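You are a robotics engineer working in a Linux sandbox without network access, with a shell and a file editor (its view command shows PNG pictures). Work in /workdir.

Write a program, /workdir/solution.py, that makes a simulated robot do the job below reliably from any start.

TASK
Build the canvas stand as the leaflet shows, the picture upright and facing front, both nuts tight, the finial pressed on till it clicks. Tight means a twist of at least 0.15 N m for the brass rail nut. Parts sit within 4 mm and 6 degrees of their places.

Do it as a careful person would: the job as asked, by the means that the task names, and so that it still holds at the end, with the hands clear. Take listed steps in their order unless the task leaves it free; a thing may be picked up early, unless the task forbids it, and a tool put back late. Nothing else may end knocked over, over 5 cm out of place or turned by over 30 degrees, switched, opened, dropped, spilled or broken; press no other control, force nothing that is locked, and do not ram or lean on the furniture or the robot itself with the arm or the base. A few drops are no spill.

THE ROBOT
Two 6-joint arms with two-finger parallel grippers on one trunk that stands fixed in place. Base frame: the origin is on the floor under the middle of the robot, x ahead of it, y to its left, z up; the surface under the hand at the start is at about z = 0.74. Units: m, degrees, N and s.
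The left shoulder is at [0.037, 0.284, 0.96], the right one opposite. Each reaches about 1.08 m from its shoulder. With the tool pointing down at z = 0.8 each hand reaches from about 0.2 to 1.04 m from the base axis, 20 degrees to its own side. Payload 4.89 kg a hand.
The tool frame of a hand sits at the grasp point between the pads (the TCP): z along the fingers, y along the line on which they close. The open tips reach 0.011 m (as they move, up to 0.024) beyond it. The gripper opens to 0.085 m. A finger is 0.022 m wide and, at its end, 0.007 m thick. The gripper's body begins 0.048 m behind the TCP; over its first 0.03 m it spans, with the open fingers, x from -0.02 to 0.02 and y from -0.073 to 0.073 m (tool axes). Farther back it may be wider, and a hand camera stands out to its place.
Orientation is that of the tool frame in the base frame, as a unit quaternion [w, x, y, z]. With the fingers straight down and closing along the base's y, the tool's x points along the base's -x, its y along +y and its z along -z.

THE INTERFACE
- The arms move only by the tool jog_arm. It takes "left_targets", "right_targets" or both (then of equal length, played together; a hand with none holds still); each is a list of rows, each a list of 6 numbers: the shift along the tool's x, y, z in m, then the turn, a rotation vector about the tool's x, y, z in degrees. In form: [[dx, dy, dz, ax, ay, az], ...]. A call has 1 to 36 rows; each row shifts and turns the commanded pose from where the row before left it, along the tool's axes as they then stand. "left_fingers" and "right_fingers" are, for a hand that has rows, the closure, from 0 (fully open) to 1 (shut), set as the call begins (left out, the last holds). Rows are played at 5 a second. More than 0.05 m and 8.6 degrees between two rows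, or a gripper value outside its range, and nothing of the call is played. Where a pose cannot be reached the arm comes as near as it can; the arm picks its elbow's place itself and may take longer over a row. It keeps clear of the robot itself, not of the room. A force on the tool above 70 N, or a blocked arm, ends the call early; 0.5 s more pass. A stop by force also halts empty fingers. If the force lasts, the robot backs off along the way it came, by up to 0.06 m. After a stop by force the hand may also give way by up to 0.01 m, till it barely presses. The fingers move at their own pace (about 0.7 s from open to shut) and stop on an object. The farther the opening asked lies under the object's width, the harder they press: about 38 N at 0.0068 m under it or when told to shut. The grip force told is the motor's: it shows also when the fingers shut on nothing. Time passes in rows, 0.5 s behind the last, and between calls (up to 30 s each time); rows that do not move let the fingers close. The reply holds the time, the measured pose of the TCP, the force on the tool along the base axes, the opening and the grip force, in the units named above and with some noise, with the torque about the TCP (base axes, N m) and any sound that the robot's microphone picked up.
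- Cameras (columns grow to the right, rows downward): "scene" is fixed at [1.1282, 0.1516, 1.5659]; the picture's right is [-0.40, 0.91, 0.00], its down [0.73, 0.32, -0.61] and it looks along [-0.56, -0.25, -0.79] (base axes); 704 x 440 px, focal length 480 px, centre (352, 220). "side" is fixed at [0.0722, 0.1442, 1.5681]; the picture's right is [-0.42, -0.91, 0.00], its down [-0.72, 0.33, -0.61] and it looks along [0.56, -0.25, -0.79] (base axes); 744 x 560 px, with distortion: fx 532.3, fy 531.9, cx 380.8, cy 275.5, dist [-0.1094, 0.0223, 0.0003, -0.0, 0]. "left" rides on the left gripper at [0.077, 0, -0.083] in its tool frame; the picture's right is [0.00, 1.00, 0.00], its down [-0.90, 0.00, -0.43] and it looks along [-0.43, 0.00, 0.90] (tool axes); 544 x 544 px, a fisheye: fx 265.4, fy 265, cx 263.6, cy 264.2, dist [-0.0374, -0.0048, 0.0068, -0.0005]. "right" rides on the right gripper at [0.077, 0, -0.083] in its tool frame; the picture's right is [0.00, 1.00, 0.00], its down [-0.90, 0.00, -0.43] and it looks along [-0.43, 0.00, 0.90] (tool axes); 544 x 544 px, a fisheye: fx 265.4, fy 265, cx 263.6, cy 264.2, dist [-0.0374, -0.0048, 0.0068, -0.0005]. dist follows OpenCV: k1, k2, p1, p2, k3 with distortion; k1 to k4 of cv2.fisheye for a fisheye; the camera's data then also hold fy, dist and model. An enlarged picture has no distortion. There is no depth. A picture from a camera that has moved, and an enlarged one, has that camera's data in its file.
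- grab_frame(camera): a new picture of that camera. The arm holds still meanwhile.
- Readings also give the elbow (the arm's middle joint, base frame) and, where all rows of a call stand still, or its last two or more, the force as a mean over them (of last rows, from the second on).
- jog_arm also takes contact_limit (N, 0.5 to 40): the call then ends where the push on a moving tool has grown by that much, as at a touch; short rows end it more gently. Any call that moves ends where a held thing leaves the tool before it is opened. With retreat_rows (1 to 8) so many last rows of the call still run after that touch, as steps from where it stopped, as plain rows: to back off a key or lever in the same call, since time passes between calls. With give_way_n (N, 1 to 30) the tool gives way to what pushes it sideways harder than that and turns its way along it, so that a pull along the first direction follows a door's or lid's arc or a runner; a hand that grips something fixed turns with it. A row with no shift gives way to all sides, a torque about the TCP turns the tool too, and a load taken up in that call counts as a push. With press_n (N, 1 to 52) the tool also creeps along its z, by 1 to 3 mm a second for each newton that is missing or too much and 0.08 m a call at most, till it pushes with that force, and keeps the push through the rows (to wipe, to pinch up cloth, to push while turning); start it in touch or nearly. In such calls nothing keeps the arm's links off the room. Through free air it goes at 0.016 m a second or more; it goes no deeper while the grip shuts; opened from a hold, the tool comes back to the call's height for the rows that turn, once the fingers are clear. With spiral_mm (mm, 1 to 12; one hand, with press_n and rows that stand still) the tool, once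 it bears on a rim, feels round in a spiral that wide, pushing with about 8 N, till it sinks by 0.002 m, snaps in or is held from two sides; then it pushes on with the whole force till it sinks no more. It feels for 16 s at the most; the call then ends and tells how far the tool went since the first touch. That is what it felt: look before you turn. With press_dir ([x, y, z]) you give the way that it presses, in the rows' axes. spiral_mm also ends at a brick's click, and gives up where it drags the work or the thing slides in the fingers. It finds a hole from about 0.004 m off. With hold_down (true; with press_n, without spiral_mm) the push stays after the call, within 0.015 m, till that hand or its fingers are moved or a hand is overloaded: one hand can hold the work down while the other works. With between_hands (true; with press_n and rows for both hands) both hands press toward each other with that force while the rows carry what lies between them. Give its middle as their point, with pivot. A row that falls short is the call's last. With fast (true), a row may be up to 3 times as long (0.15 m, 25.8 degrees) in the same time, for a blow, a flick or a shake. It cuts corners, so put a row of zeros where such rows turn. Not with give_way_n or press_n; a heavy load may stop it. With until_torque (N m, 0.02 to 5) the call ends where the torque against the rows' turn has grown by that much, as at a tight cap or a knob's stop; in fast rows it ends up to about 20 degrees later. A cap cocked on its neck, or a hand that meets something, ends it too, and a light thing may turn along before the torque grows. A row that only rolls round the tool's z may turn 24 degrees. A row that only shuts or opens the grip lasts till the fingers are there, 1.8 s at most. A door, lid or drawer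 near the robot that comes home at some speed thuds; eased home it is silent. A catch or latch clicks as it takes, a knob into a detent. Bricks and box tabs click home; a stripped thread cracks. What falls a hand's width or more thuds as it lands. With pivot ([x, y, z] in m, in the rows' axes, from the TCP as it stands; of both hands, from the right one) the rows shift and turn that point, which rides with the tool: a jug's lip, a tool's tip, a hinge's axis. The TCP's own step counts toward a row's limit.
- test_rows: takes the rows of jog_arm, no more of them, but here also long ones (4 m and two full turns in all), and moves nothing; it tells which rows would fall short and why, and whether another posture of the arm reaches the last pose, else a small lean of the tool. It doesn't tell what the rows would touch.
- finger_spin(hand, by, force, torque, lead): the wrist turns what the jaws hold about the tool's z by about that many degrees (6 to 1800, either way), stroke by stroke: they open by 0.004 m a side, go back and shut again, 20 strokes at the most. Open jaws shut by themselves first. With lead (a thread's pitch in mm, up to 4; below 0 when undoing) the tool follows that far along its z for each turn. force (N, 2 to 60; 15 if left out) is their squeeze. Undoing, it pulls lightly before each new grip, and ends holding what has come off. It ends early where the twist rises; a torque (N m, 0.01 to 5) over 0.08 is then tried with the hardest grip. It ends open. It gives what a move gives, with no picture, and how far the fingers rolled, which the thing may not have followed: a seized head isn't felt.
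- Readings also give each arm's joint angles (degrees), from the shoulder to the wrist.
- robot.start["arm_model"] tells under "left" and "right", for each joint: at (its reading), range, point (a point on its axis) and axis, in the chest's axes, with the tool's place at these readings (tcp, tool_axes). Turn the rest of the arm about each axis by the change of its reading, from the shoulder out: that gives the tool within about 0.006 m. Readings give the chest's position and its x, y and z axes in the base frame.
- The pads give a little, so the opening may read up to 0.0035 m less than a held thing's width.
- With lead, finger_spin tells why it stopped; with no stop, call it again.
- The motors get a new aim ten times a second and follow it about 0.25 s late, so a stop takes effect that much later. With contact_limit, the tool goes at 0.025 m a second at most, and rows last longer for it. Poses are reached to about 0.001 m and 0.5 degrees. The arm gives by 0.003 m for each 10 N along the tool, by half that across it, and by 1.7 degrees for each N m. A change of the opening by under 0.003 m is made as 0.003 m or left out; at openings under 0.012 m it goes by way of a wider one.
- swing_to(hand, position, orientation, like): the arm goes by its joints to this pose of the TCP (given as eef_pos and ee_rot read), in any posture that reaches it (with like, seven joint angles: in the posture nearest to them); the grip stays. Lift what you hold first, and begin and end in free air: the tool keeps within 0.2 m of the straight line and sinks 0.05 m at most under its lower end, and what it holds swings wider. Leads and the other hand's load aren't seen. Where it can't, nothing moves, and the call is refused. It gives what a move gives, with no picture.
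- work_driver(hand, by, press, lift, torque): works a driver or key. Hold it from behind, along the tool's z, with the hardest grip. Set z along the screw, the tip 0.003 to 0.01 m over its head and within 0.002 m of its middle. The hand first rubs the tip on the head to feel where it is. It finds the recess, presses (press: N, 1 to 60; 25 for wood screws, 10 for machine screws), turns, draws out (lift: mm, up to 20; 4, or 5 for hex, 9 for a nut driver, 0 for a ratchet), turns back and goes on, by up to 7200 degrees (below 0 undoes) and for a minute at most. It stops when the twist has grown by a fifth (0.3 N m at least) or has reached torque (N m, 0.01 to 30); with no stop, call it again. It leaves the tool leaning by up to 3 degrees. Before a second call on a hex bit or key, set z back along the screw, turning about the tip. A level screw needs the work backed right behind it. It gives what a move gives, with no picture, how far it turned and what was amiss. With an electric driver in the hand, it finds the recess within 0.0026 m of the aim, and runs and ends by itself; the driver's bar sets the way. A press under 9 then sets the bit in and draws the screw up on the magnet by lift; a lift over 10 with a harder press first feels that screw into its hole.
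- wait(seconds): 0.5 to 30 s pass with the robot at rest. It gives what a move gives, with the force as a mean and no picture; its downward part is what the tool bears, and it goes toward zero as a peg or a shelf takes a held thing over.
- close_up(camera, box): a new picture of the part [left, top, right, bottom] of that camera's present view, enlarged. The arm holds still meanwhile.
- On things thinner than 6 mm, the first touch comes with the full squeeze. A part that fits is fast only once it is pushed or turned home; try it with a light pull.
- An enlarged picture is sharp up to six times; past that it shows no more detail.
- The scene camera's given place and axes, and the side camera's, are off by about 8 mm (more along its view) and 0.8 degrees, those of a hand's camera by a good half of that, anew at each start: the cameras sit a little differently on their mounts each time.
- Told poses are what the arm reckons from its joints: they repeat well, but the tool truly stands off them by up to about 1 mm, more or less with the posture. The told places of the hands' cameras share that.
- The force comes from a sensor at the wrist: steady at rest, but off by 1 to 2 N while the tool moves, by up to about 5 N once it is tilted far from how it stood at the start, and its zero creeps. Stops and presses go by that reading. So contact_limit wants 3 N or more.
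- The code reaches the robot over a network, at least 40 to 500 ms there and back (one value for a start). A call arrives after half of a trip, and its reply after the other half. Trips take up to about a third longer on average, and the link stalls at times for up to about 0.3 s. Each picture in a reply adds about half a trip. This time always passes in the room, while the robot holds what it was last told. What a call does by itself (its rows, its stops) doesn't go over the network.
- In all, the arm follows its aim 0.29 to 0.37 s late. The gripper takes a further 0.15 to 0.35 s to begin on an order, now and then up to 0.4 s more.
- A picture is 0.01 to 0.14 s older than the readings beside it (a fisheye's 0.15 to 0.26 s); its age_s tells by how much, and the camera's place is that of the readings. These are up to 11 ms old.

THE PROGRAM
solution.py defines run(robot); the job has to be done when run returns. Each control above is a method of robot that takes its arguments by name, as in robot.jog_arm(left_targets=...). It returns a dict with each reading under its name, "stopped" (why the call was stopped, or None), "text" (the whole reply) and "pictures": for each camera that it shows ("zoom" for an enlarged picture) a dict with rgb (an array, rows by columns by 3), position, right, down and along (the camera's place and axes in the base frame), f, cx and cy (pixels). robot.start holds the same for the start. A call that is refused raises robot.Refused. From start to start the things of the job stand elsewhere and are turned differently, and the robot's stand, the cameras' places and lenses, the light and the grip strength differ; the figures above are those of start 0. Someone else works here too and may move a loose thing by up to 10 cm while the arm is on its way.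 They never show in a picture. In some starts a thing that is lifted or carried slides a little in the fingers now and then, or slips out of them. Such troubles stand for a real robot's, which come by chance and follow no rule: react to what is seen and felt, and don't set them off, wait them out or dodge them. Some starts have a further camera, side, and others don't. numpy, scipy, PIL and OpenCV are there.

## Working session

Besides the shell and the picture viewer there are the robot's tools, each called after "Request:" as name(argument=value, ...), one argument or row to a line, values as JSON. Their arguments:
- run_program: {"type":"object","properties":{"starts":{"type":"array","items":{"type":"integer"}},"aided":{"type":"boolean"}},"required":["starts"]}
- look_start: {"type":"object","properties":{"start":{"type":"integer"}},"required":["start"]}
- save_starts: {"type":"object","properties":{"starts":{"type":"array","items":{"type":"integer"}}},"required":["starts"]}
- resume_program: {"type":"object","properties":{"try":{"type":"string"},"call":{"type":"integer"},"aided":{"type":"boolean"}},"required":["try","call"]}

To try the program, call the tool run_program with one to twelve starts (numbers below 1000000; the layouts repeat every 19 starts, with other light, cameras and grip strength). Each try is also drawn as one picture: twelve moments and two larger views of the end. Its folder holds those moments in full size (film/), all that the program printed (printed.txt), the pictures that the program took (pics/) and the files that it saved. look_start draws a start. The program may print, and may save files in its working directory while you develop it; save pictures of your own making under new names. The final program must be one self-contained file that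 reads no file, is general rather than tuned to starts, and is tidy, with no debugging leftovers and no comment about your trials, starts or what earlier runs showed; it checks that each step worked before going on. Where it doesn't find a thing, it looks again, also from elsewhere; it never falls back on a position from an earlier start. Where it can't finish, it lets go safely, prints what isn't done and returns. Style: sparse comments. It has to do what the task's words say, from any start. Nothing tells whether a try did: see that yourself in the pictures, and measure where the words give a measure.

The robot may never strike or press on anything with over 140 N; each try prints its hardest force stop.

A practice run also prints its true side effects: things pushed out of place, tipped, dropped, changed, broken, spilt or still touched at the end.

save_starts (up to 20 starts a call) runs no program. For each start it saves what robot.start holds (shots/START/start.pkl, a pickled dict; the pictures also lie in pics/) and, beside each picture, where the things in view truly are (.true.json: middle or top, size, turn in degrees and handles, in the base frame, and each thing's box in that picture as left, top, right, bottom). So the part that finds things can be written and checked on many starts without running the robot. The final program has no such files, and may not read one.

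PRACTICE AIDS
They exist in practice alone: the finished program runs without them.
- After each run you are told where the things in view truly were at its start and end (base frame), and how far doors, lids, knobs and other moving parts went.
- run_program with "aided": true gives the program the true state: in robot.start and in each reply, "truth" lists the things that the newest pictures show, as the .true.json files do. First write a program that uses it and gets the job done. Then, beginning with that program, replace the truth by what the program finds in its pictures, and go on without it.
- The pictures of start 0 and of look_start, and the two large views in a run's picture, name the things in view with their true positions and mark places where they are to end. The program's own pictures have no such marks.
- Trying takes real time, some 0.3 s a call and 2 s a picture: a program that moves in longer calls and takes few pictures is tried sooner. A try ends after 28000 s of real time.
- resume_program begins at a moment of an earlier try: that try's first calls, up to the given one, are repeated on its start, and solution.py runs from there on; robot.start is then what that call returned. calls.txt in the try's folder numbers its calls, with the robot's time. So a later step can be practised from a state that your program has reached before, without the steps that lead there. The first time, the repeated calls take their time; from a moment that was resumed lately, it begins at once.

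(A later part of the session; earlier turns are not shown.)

View /tmp/o.png

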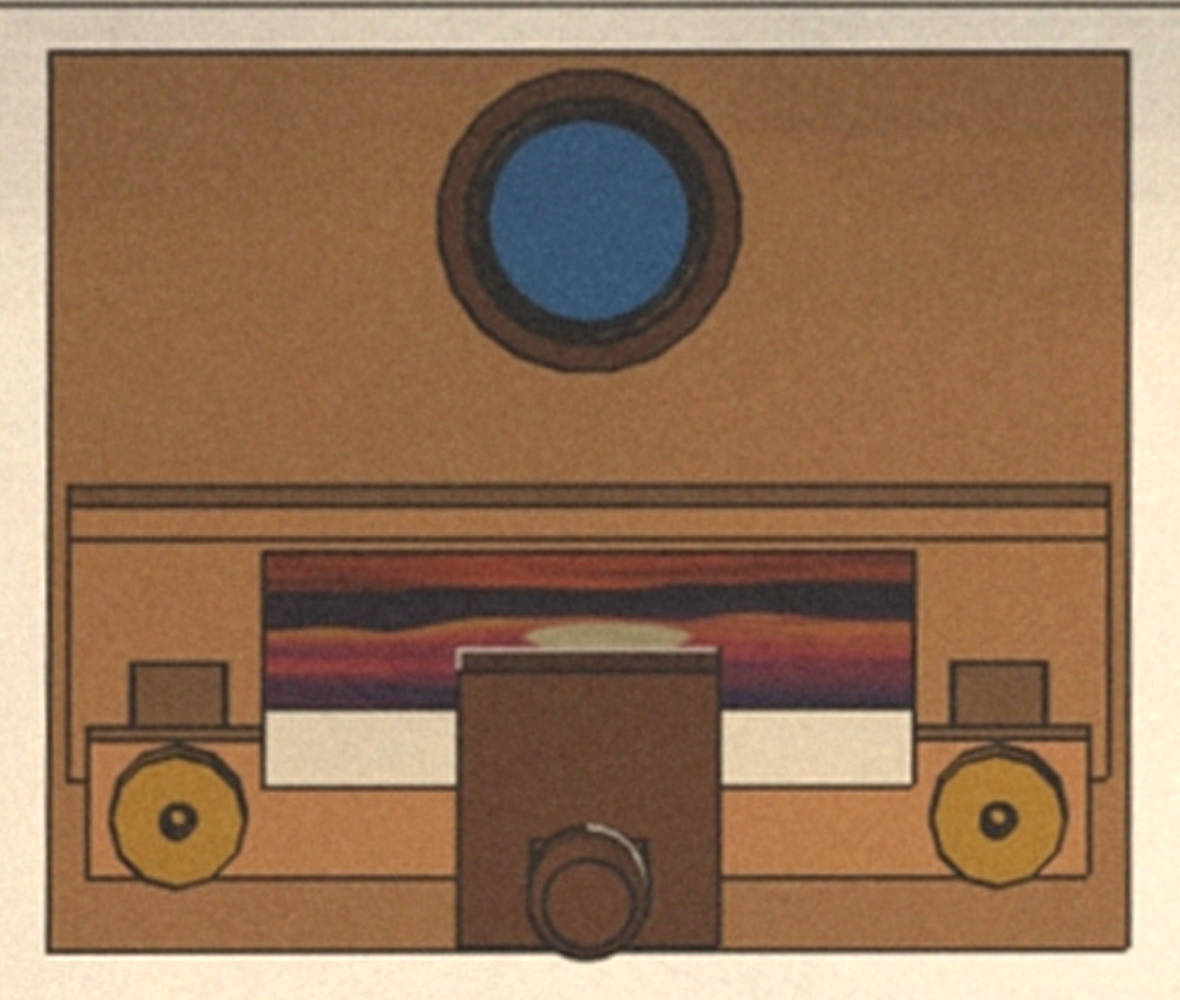

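```bash
cd /workdir; wc -l src/*.py dev/*.py; cat src/a_geometry.py src/b_parts.py
```

```text
   167 src/a_geometry.py
   267 src/b_parts.py
   230 src/c_arm.py
   239 src/d_vision.py
   244 src/e_cell.py
   163 src/f_plan.py
   228 src/g_job.py
    12 dev/build.py
    12 dev/grid.py
   111 dev/hooks.py
    85 dev/lib0.py
   150 dev/meas.py
    54 dev/off.py
    53 dev/plan_test.py
     5 dev/res.py
    15 dev/sheet.py
     2 dev/sub.py
    23 dev/t_self.py
    11 dev/t_steps.py
     6 dev/t_survey.py
     8 dev/truth.py
    25 dev/tune.py
  2110 total
"""Builds the canvas stand. Lengths are in mm, angles in degrees, poses are 4 x 4 matrices."""
import itertools
from collections import namedtuple
from functools import lru_cache

import cv2
import numpy as np
from scipy.linalg import eigh
from scipy.sparse.csgraph import shortest_path
from scipy.spatial.transform import Rotation

inv, norm = np.linalg.inv, np.linalg.norm
X, Y, Z = np.eye(3)
SAME = np.eye(4)


class Trouble(Exception):
    """A step did not work."""


class Slipped(Trouble):
    """The part is not in the fingers."""


class Missing(Trouble):
    """A part is not where it was."""


# Geometry

def unit(v):
    return v / norm(v, axis=-1, keepdims=True)


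def moved(T, v):
    T = np.array(T)
    T[..., :3, 3] += v
    return T


def shift(x, y, z):
    return moved(SAME, (x, y, z))


def twist(v):
    """The pose for a shift and a rotation vector; also for rows of them."""
    v = np.asarray(v, float)
    T = np.tile(SAME, v.shape[:-1] + (1, 1))
    T[..., :3, :3] = Rotation.from_rotvec(v[..., 3:], degrees=True).as_matrix()
    return moved(T, v[..., :3])


def turn(x, y, z):
    return twist((0, 0, 0, x, y, z))


def offset(A, B):
    """The shift and the rotation vector from A to B, in A's axes."""
    D = inv(A) @ B
    return np.r_[D[:3, 3], Rotation.from_matrix(D[:3, :3]).as_rotvec(degrees=True)]


def frame(origin, z, y):
    z = unit(np.asarray(z, float))
    x = unit(np.cross(y, z))
    return np.r_[np.c_[x, np.cross(z, x), z, origin], [[0, 0, 0, 1]]]


def carry(T, points):
    return np.asarray(points, float) @ T[:3, :3].T + T[:3, 3]


def about(axis, angles):
    c, s = np.cos(np.radians(angles)), np.sin(np.radians(angles))
    i, j = (axis + 1) % 3, (axis + 2) % 3
    R = np.tile(np.eye(3), (len(c), 1, 1))
    R[:, i, i], R[:, i, j], R[:, j, i], R[:, j, j] = c, -s, s, c
    return R


def heading(azimuth, elevation=0):
    a, e = np.radians([azimuth, elevation])
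    return np.array([np.cos(a) * np.cos(e), np.sin(a) * np.cos(e), np.sin(e)])


class Solid(namedtuple('Solid', 'T half round')):
    """A box, or a cylinder along its z."""

    def at(self, T):
        return Solid(T @ self.T, self.half, self.round)

    def corners(self):
        if self.round:
            return carry(self.T, [self.half * (heading(a) + s * Z) for a in range(0, 360, 45) for s in (-1, 1)])
        return carry(self.T, self.half * list(itertools.product((-1, 1), repeat=3)))

    def balls(self):
        r = self.half.min()
        axes = [np.linspace(r - h, h - r, 1 + int(np.ceil(2 * (h - r) / max(12, 1.3 * r)))) for h in self.half]
        inner = np.array(list(itertools.product(*axes)))
        if self.round:
            inner = inner[norm(inner[:, :2], axis=1) <= self.half[0] - r + 2]
        return np.r_[np.c_[carry(self.T, inner), np.full(len(inner), r)], np.pad(self.corners(), ((0, 0), (0, 1)))]

    def distance(self, points):
        d = np.abs((points - self.T[:3, 3]) @ self.T[:3, :3])
        if self.round:
            d = np.stack([np.hypot(d[..., 0], d[..., 1]), d[..., 2]], -1) - self.half[1:]
        else:
            d = d - self.half
        return norm(np.maximum(d, 0), axis=-1) + np.minimum(d.max(-1), 0)

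    def hides(self, eye, points, grow):
        o, d, half = (eye - self.T[:3, 3]) @ self.T[:3, :3], (points - eye) @ self.T[:3, :3] + 1e-9, self.half + grow
        ends = (-half - o) / d, (half - o) / d
        enter, leave = np.minimum(*ends).max(1), np.maximum(*ends).min(1)
        if self.round:
            a = (d[:, :2] ** 2).sum(1)
            mid = -(d[:, :2] @ o[:2]) / a
            span = np.sqrt(np.maximum(mid ** 2 - (o[:2] @ o[:2] - half[0] ** 2) / a, 0))
            enter, leave = np.maximum(enter, mid - span), np.minimum(leave, mid + span)
        return (enter < leave) & (enter < 1) & (leave > 0)


def box(xs, ys, zs, T=SAME):
    ends = np.array([xs, ys, zs], float)
    return Solid(T @ shift(*ends.mean(1)), np.abs(ends[:, 1] - ends[:, 0]) / 2, False)


def rod(a, b, r):
    a, b = np.array([a, b], float)
    return Solid(frame((a + b) / 2, b - a, [0.31, 0.87, 0.38]), np.array([r, r, norm(b - a) / 2]), True)


def clearance(solids, points, radii, cap=30.0):
    """For each row of balls, the smallest gap to the solids."""
    gaps = np.full(points.shape[:2], cap)
    low, high = points - (radii + cap)[:, None], points + (radii + cap)[:, None]
    lowest, highest = low.min(1), high.max(1)
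    for solid in solids:
        span = np.abs(solid.T[:3, :3]) @ solid.half
        a, b = solid.T[:3, 3] - span, solid.T[:3, 3] + span
        rows = np.flatnonzero(((lowest < b) & (highest > a)).all(1))
        if len(rows):
            i, j = np.nonzero(((low[rows] < b) & (high[rows] > a)).all(2))
            i = rows[i]
            gaps[i, j] = np.minimum(gaps[i, j], solid.distance(points[i, j]) - radii[j])
    return gaps.min(1)


class Body:
    """A pose relative to a parent."""

    def __init__(self, T, parent=None):
        self.T, self.parent = T, parent

    def chain(self, tools):
        parent = tools.get(self.parent, self.parent)
        links = parent.chain(tools) if parent else []
        return links + [(self, links[-1][1] @ self.T if links else self.T)]

    @property
    def pose(self):
        return self.chain({})[-1][1]

    def put(self, pose, parent):
        self.T, self.parent = inv(parent.pose) @ pose, parent
# The parts: the edges that a camera sees, their solids, how they can lie and how they can be gripped

BEAM = shift(0, 32.1, 51.7) @ turn(-10, 0, 0)
SPAN, MORTISE, PLATE = 82.0, 30.0, 16.0
PEG_LEVEL, LEDGE_LEVEL, RAIL_LEVEL, CLAMP_LEVEL, MAST_LEVEL = 52.5, 60.0, 185.0, 256.0, 287.5
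ALONG_X, ALONG_Y = frame((0, 0, 0), X, Z), frame((0, 0, 0), -Y, Z)
Grip = namedtuple('Grip', 'T width cost')


def fingertip(width):
    return np.sqrt(57.5 ** 2 - (min(width, 86) / 2 - 5.5) ** 2) - 33


def rectangle(w, d, x=0, y=0):
    return [(x - w / 2, y - d / 2), (x + w / 2, y - d / 2), (x + w / 2, y + d / 2), (x - w / 2, y + d / 2)]


def circle(r, x=0, y=0, sides=16):
    return [(x, y) + heading(a)[:2] * r / np.cos(np.pi / sides) for a in np.arange(sides) * 360 / sides]


class Shape:
    def __init__(self, name, spins=1, warm=True):
        """spins is how often the part repeats about its z, 0 for a round one."""
        self.name, self.spins, self.warm = name, spins, warm
        self.edges, self.solids, self.grips, self.rests = [], [], [], []

    def line(self, a, b, n1, n2, T=SAME, smooth=False, count=None):
        a, b = np.array([a, b], float)
        count = count or int(np.clip(norm(b - a) / 3, 1, 24))
        axes = np.array([unit(b - a), n1, n2]) @ T[:3, :3].T
        for t in (np.arange(count) + 0.7) / (count + 0.4):
            self.edges.append(np.r_[carry(T, a + (b - a) * t), axes.ravel(), smooth])

    def rim(self, outline, z, up=1, T=SAME, hole=False):
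        for a, b in zip(outline, outline[1:] + outline[:1]):
            side = up * Z if hole else unit(np.array([b[1] - a[1], a[0] - b[0], 0.0]))
            self.line([*a, z], [*b, z], up * Z, side, T)

    def hole(self, outline, z0, z1, T=SAME):
        self.rim(outline, z0, -1, T, True)
        self.rim(outline, z1, 1, T, True)

    def loft(self, sections, T=SAME):
        """A body through pairs of an outline and a height."""
        self.rim(*sections[0], -1, T)
        self.rim(*sections[-1], 1, T)
        rings = [np.c_[outline, np.full(len(outline), z)] for outline, z in sections]
        for lower, upper in zip(rings, rings[1:]):
            sides = unit(np.cross(np.roll(lower, -1, 0) - lower, upper - lower))
            for edge in zip(lower, upper, sides, np.roll(sides, 1, 0)):
                self.line(*edge, T)

    def prism(self, outline, z0, z1, T=SAME):
        self.loft([(outline, z0), (outline, z1)], T)

    def lathe(self, profile, T=SAME):
        for (r0, z0), (r1, z1) in zip(profile, profile[1:]):
            slope = np.degrees(np.arctan2(r0 - r1, z1 - z0))
            for a in range(0, 360, 15):
                self.line(heading(a) * r0 + z0 * Z, heading(a) * r1 + z1 * Z, heading(a - 7.5, slope),
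                          heading(a + 7.5, slope), T, True, int(np.clip((z1 - z0) / 3, 1, 6)))

    def drum(self, r, z0, z1):
        self.lathe([(r, z0), (r, z1)])
        outline = circle(r, sides=16 if r < 10 else 24)
        self.rim(outline, z0, -1)
        self.rim(outline, z1, 1)
        self.solids.append(rod(z0 * Z, z1 * Z, r))

    def grip(self, point, across, down, width, tilts, cost=0.0):
        """The fingers come along down, tilted about across, and reach as far as point."""
        for tilt, side in itertools.product(tilts, (1, -1)):
            T = frame(point, down, across) @ turn(0, tilt, 0)
            corner = -11 * np.clip(tilt / 30, -1, 1)
            rise = (11 - abs(corner)) * abs(np.sin(np.radians(tilt)))
            T = moved(T @ shift(-corner, 0, -fingertip(width)), -rise * np.asarray(down)) @ turn(0, 0, 90 - 90 * side)
            self.grips.append(Grip(T, width, cost(T) if callable(cost) else cost + abs(tilt) / 45))

    def finish(self, *ups, firm=1):
        """ups are the directions that may point up when the part lies loose; it is laid down in the first firm ways."""
        self.firm = firm
        self.edges = np.array(self.edges)
        inside = np.min([s.distance(self.edges[:, :3]) for s in self.solids], 0) < -1
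        self.edges = np.random.default_rng(0).permutation(self.edges[~inside])
        self.balls = np.concatenate([s.balls() for s in self.solids])
        self.corners = np.concatenate([s.corners() for s in self.solids])
        self.middle = (self.corners.min(0) + self.corners.max(0)) / 2
        self.radius = norm(self.corners - self.middle, axis=1).max()
        for up in ups:
            T = inv(frame(self.middle, up, Y if abs(up[1]) < 0.5 else Z))
            self.rests.append(shift(0, 0, -carry(T, self.corners)[:, 2].min()) @ T)
        return self


def foot_shape():
    s = Shape('foot')
    s.rim(rectangle(215.6, 179.4), 15.2)
    s.prism(rectangle(204, 33.5), -38, 0, BEAM)
    for x, w, d in ((-SPAN, 18.4, 14.4), (0, 22.5, 12.5), (SPAN, 18.4, 14.4)):
        s.rim(rectangle(w, d, x), 0, 1, BEAM, True)
    s.rim(circle(30.3, 0, -56.1, 32), 24)
    s.rim(circle(24.5, 0, -56.1, 32), 24, hole=True)
    s.solids = [box((-108, 108), (-90, 90), (0, PLATE)), box((-102, 102), (-16.75, 16.75), (-38, 0), BEAM),
                rod((0, -56.1, PLATE), (0, -56.1, 24), 30.3)]
    return s.finish(Z)


def bar_shape(name, w, d, taper, level, neck, pin, top, holds):
    s = Shape(name, 2)
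    s.loft([(rectangle(2 * (w - less), 2 * (d - less)), z) for less, z in ((2, 0), (0, 2), (0, taper), (neck, level))])
    s.lathe([(pin, level + 1), (pin, top - 2)])
    s.rim(circle(pin - 1, sides=8), top)
    s.solids = [box((-w, w), (-d, d), (2, taper)), box((2 - w, w - 2), (2 - d, d - 2), (0, 4)),
                box((neck - w, w - neck), (neck - d, d - neck), (taper - 2, level)), rod(level * Z, top * Z, pin)]
    for (across, down, width, depth), side, (k, z) in itertools.product(
            ((X, Y, 2 * w, d), (Y, X, 2 * d, w)), (1, -1), enumerate(holds)):
        # The camera should look toward the end that goes in.
        s.grip(z * Z + side * down * (depth - 2), across, side * down, width, (0, 15, -15, 30, -30, 45, -45),
               lambda T: 0.25 * k + 0.8 * (T[2, 0] > 0) + 1.5 * abs(T[2, 2] + 0.5))
    return s


def upright_shape():
    s = bar_shape('upright', 9, 7, 176, RAIL_LEVEL, 3, 2.9, 210, (110, 135, 90, 160))
    s.hole(circle(3.22, 0, PEG_LEVEL, 8), -7, 7, ALONG_Y)
    return s.finish(Y, X, firm=2)


def mast_shape():
    return bar_shape('mast', 11, 6, 280.5, MAST_LEVEL, 3, 3.5, 298, (222, 240, 260, 150, 100)).finish(Y, X, firm=2)


def peg_shape():
    s = Shape('peg', 0)
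    s.drum(7.5, 0, 18)
    s.lathe([(3, 19), (3, 34.5)])
    s.rim(circle(1.8, sides=8), 37)
    s.solids.append(rod(18 * Z, 37 * Z, 3))
    for a in range(0, 360, 15):
        side, across = heading(a), heading(a + 90)
        for tilt in (55, 47):
            s.grip(1.3 * Z + side * (6.2 - 22 * np.cos(np.radians(tilt))), across, -Z, 15, [-tilt])
        for tilt, cost in ((0, 0), (15, 0), (30, 0.6), (45, 0.3), (55, 0.3)):
            corner = 11 * min(tilt / 30, 1)
            s.grip(6.2 * side + (15.2 - (11 + corner) * np.cos(np.radians(tilt))) * Z, across, side, 15, [-tilt], cost)
    return s.finish(Z, X, firm=2)


def ledge_shape():
    s = Shape('ledge')
    s.prism([(-41, 0), (16, 0), (16, 16), (-34.5, 16), (-34.5, 23), (-41, 23)], -104, 104, ALONG_X)
    for x, w, d in ((-SPAN, 19.2, 15.2), (0, 23.2, 13.2), (SPAN, 19.2, 15.2)):
        s.hole(rectangle(w, d, x), 0, 16)
    s.solids = [box((-104, 104), (-41, 16), (0, 16)), box((-104, 104), (-41, -34.5), (14, 23))]
    for x in (0, 20, -20):
        s.grip((x, -37.75, 16.6), Y, -Z, 6.5, [0], 0.5 + abs(x) / 30)
        s.grip((x, -12.5, 3), Y, -Z, 57, (0, 20, -20), abs(x) / 30)
    return s.finish(Z)


def rail_shape():
    s = Shape('rail', 2)
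    s.prism(rectangle(200, 28), 0, 14)
    for outline in (circle(3.6, -SPAN, 0, 8), rectangle(23, 13.1), circle(3.6, SPAN, 0, 8)):
        s.hole(outline, 0, 14)
    s.solids = [box((-100, 100), (-14, 14), (0, 14))]
    for x in (0, 25, -25, 50, -50):
        s.grip((x, 0, 2), Y, -Z, 28, (0, 15, -15, 30, -30, 45, -45), abs(x) / 40)
    return s.finish(Z)


def nut_shape():
    s = Shape('nut', 0)
    s.drum(13.25, 3.6, 15)
    s.lathe([(10, 0), (10, 3.6)])
    s.hole(circle(3.25, sides=12), 0, 15)
    s.solids.append(rod(0 * Z, 4 * Z, 10))
    for a in range(0, 180, 15):
        s.grip(4 * Z, heading(a), -Z, 26.3, [0])
        s.grip(3 * Z, heading(a), -Z, 26.3, (20, -20, 40, -40))
    return s.finish(Z)


def canvas_shape():
    s = Shape('canvas')
    s.prism(rectangle(130, 16), 0, 180)
    s.solids = [box((-65, 65), (-8, 8), (0, 180))]
    for x in (36, -36, 46, -46):
        s.grip((x, 0, 157), Y, -Z, 16, (0, 20, -20, 40, -40), abs(x) / 40)
    s.finish(Z)
    s.rests[0] = shift(0, 0, 8) @ s.rests[0]
    return s


def block_shape():
    s = Shape('block')
    s.solids = [box((-40, 40), (-35, 35), (0, 8)), box((-40, 40), (9, 22), (8, 32)), box((-40, 40), (-22, -9), (8, 32))]
    s.rim(rectangle(80, 70), 8)
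    return s.finish(Z)


def clamp_shape():
    s = Shape('clamp')
    s.prism([(-41, -7), (-35, -7), (-35, 0), (9, 0), (9, -7), (15, -7), (15, 18), (-41, 18)], -26, 26, ALONG_X)
    s.hole(rectangle(23.2, 13.2), 0, 18)
    s.solids = [box((-26, 26), (-41, 15), (0, 18)), box((-26, 26), (-41, -35), (-7, 2)), box((-26, 26), (9, 15), (-7, 2))]
    s.grip((0, -6, 3), X, -Z, 52, (0, 15, -15, 30, -30))
    s.grip((0, -13, 0), Y, -Z, 56, (0, 15, -15, 30, -30), 0.3)
    return s.finish(Z)


def pot_shape():
    s = Shape('pot', 0, False)
    s.drum(22.5, 0, 50)
    s.rim(circle(20.5, sides=24), 50, hole=True)
    for a in range(0, 180, 15):
        s.grip(20 * Z, heading(a), -Z, 45, (0, 20, -20, 40, -40))
    return s.finish(Z)


def finial_shape():
    s = Shape('finial', 0)
    s.lathe([(12.2, 0), (12.2, 16), (11, 20), (8, 23.5)])
    s.rim(circle(12.2, sides=24), 0, -1)
    s.solids = [rod(0 * Z, 16 * Z, 12.2), rod(12 * Z, 23.5 * Z, 8)]
    for a in range(0, 180, 15):
        s.grip(3 * Z, heading(a), -Z, 24.2, (0, 20, -20, 40, -40))
    return s.finish(Z)


def leaflet_shape():
    s = Shape('leaflet', 1, False)
    board = shift(0, -96.5, 0) @ turn(60.5, 0, 0)
    s.rim(rectangle(420, 306, 0, 153), 0, 1, board)
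    for x in (-101, 0, 101):
        s.line((x, 10, 0), (x, 274, 0), Z, Z, board, count=16)
    for y in (98, 186, 274):
        s.line((-201, y, 0), (201, y, 0), Z, Z, board)
    s.solids = [box((-210, 210), (0, 306), (-40, 0), board), box((-210, 210), (30, 96.5), (0, 225))]
    s.finish(Z)
    s.rests[0] = SAME
    return s


SHAPES = {s.name: s for s in (foot_shape(), leaflet_shape(), canvas_shape(), block_shape(), ledge_shape(), mast_shape(),
                              rail_shape(), upright_shape(), clamp_shape(), pot_shape(), nut_shape(), finial_shape(),
                              peg_shape())}


class Thing(Body):
    def __init__(self, shape, T, parent):
        super().__init__(T, parent)
        self.shape, self.seat = shape, None
        self.settle()

    def settle(self):
        """Notes how the part lies: its upward direction, and the height of its middle."""
        self.up, self.level = self.T[2, :3], carry(self.T, self.shape.middle)[2]

    def solids(self, pose=None):
        pose = self.pose if pose is None else pose
        return [s.at(pose) for s in self.shape.solids]

    @property
    def middle(self):
        return carry(self.pose, self.shape.middle)
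```

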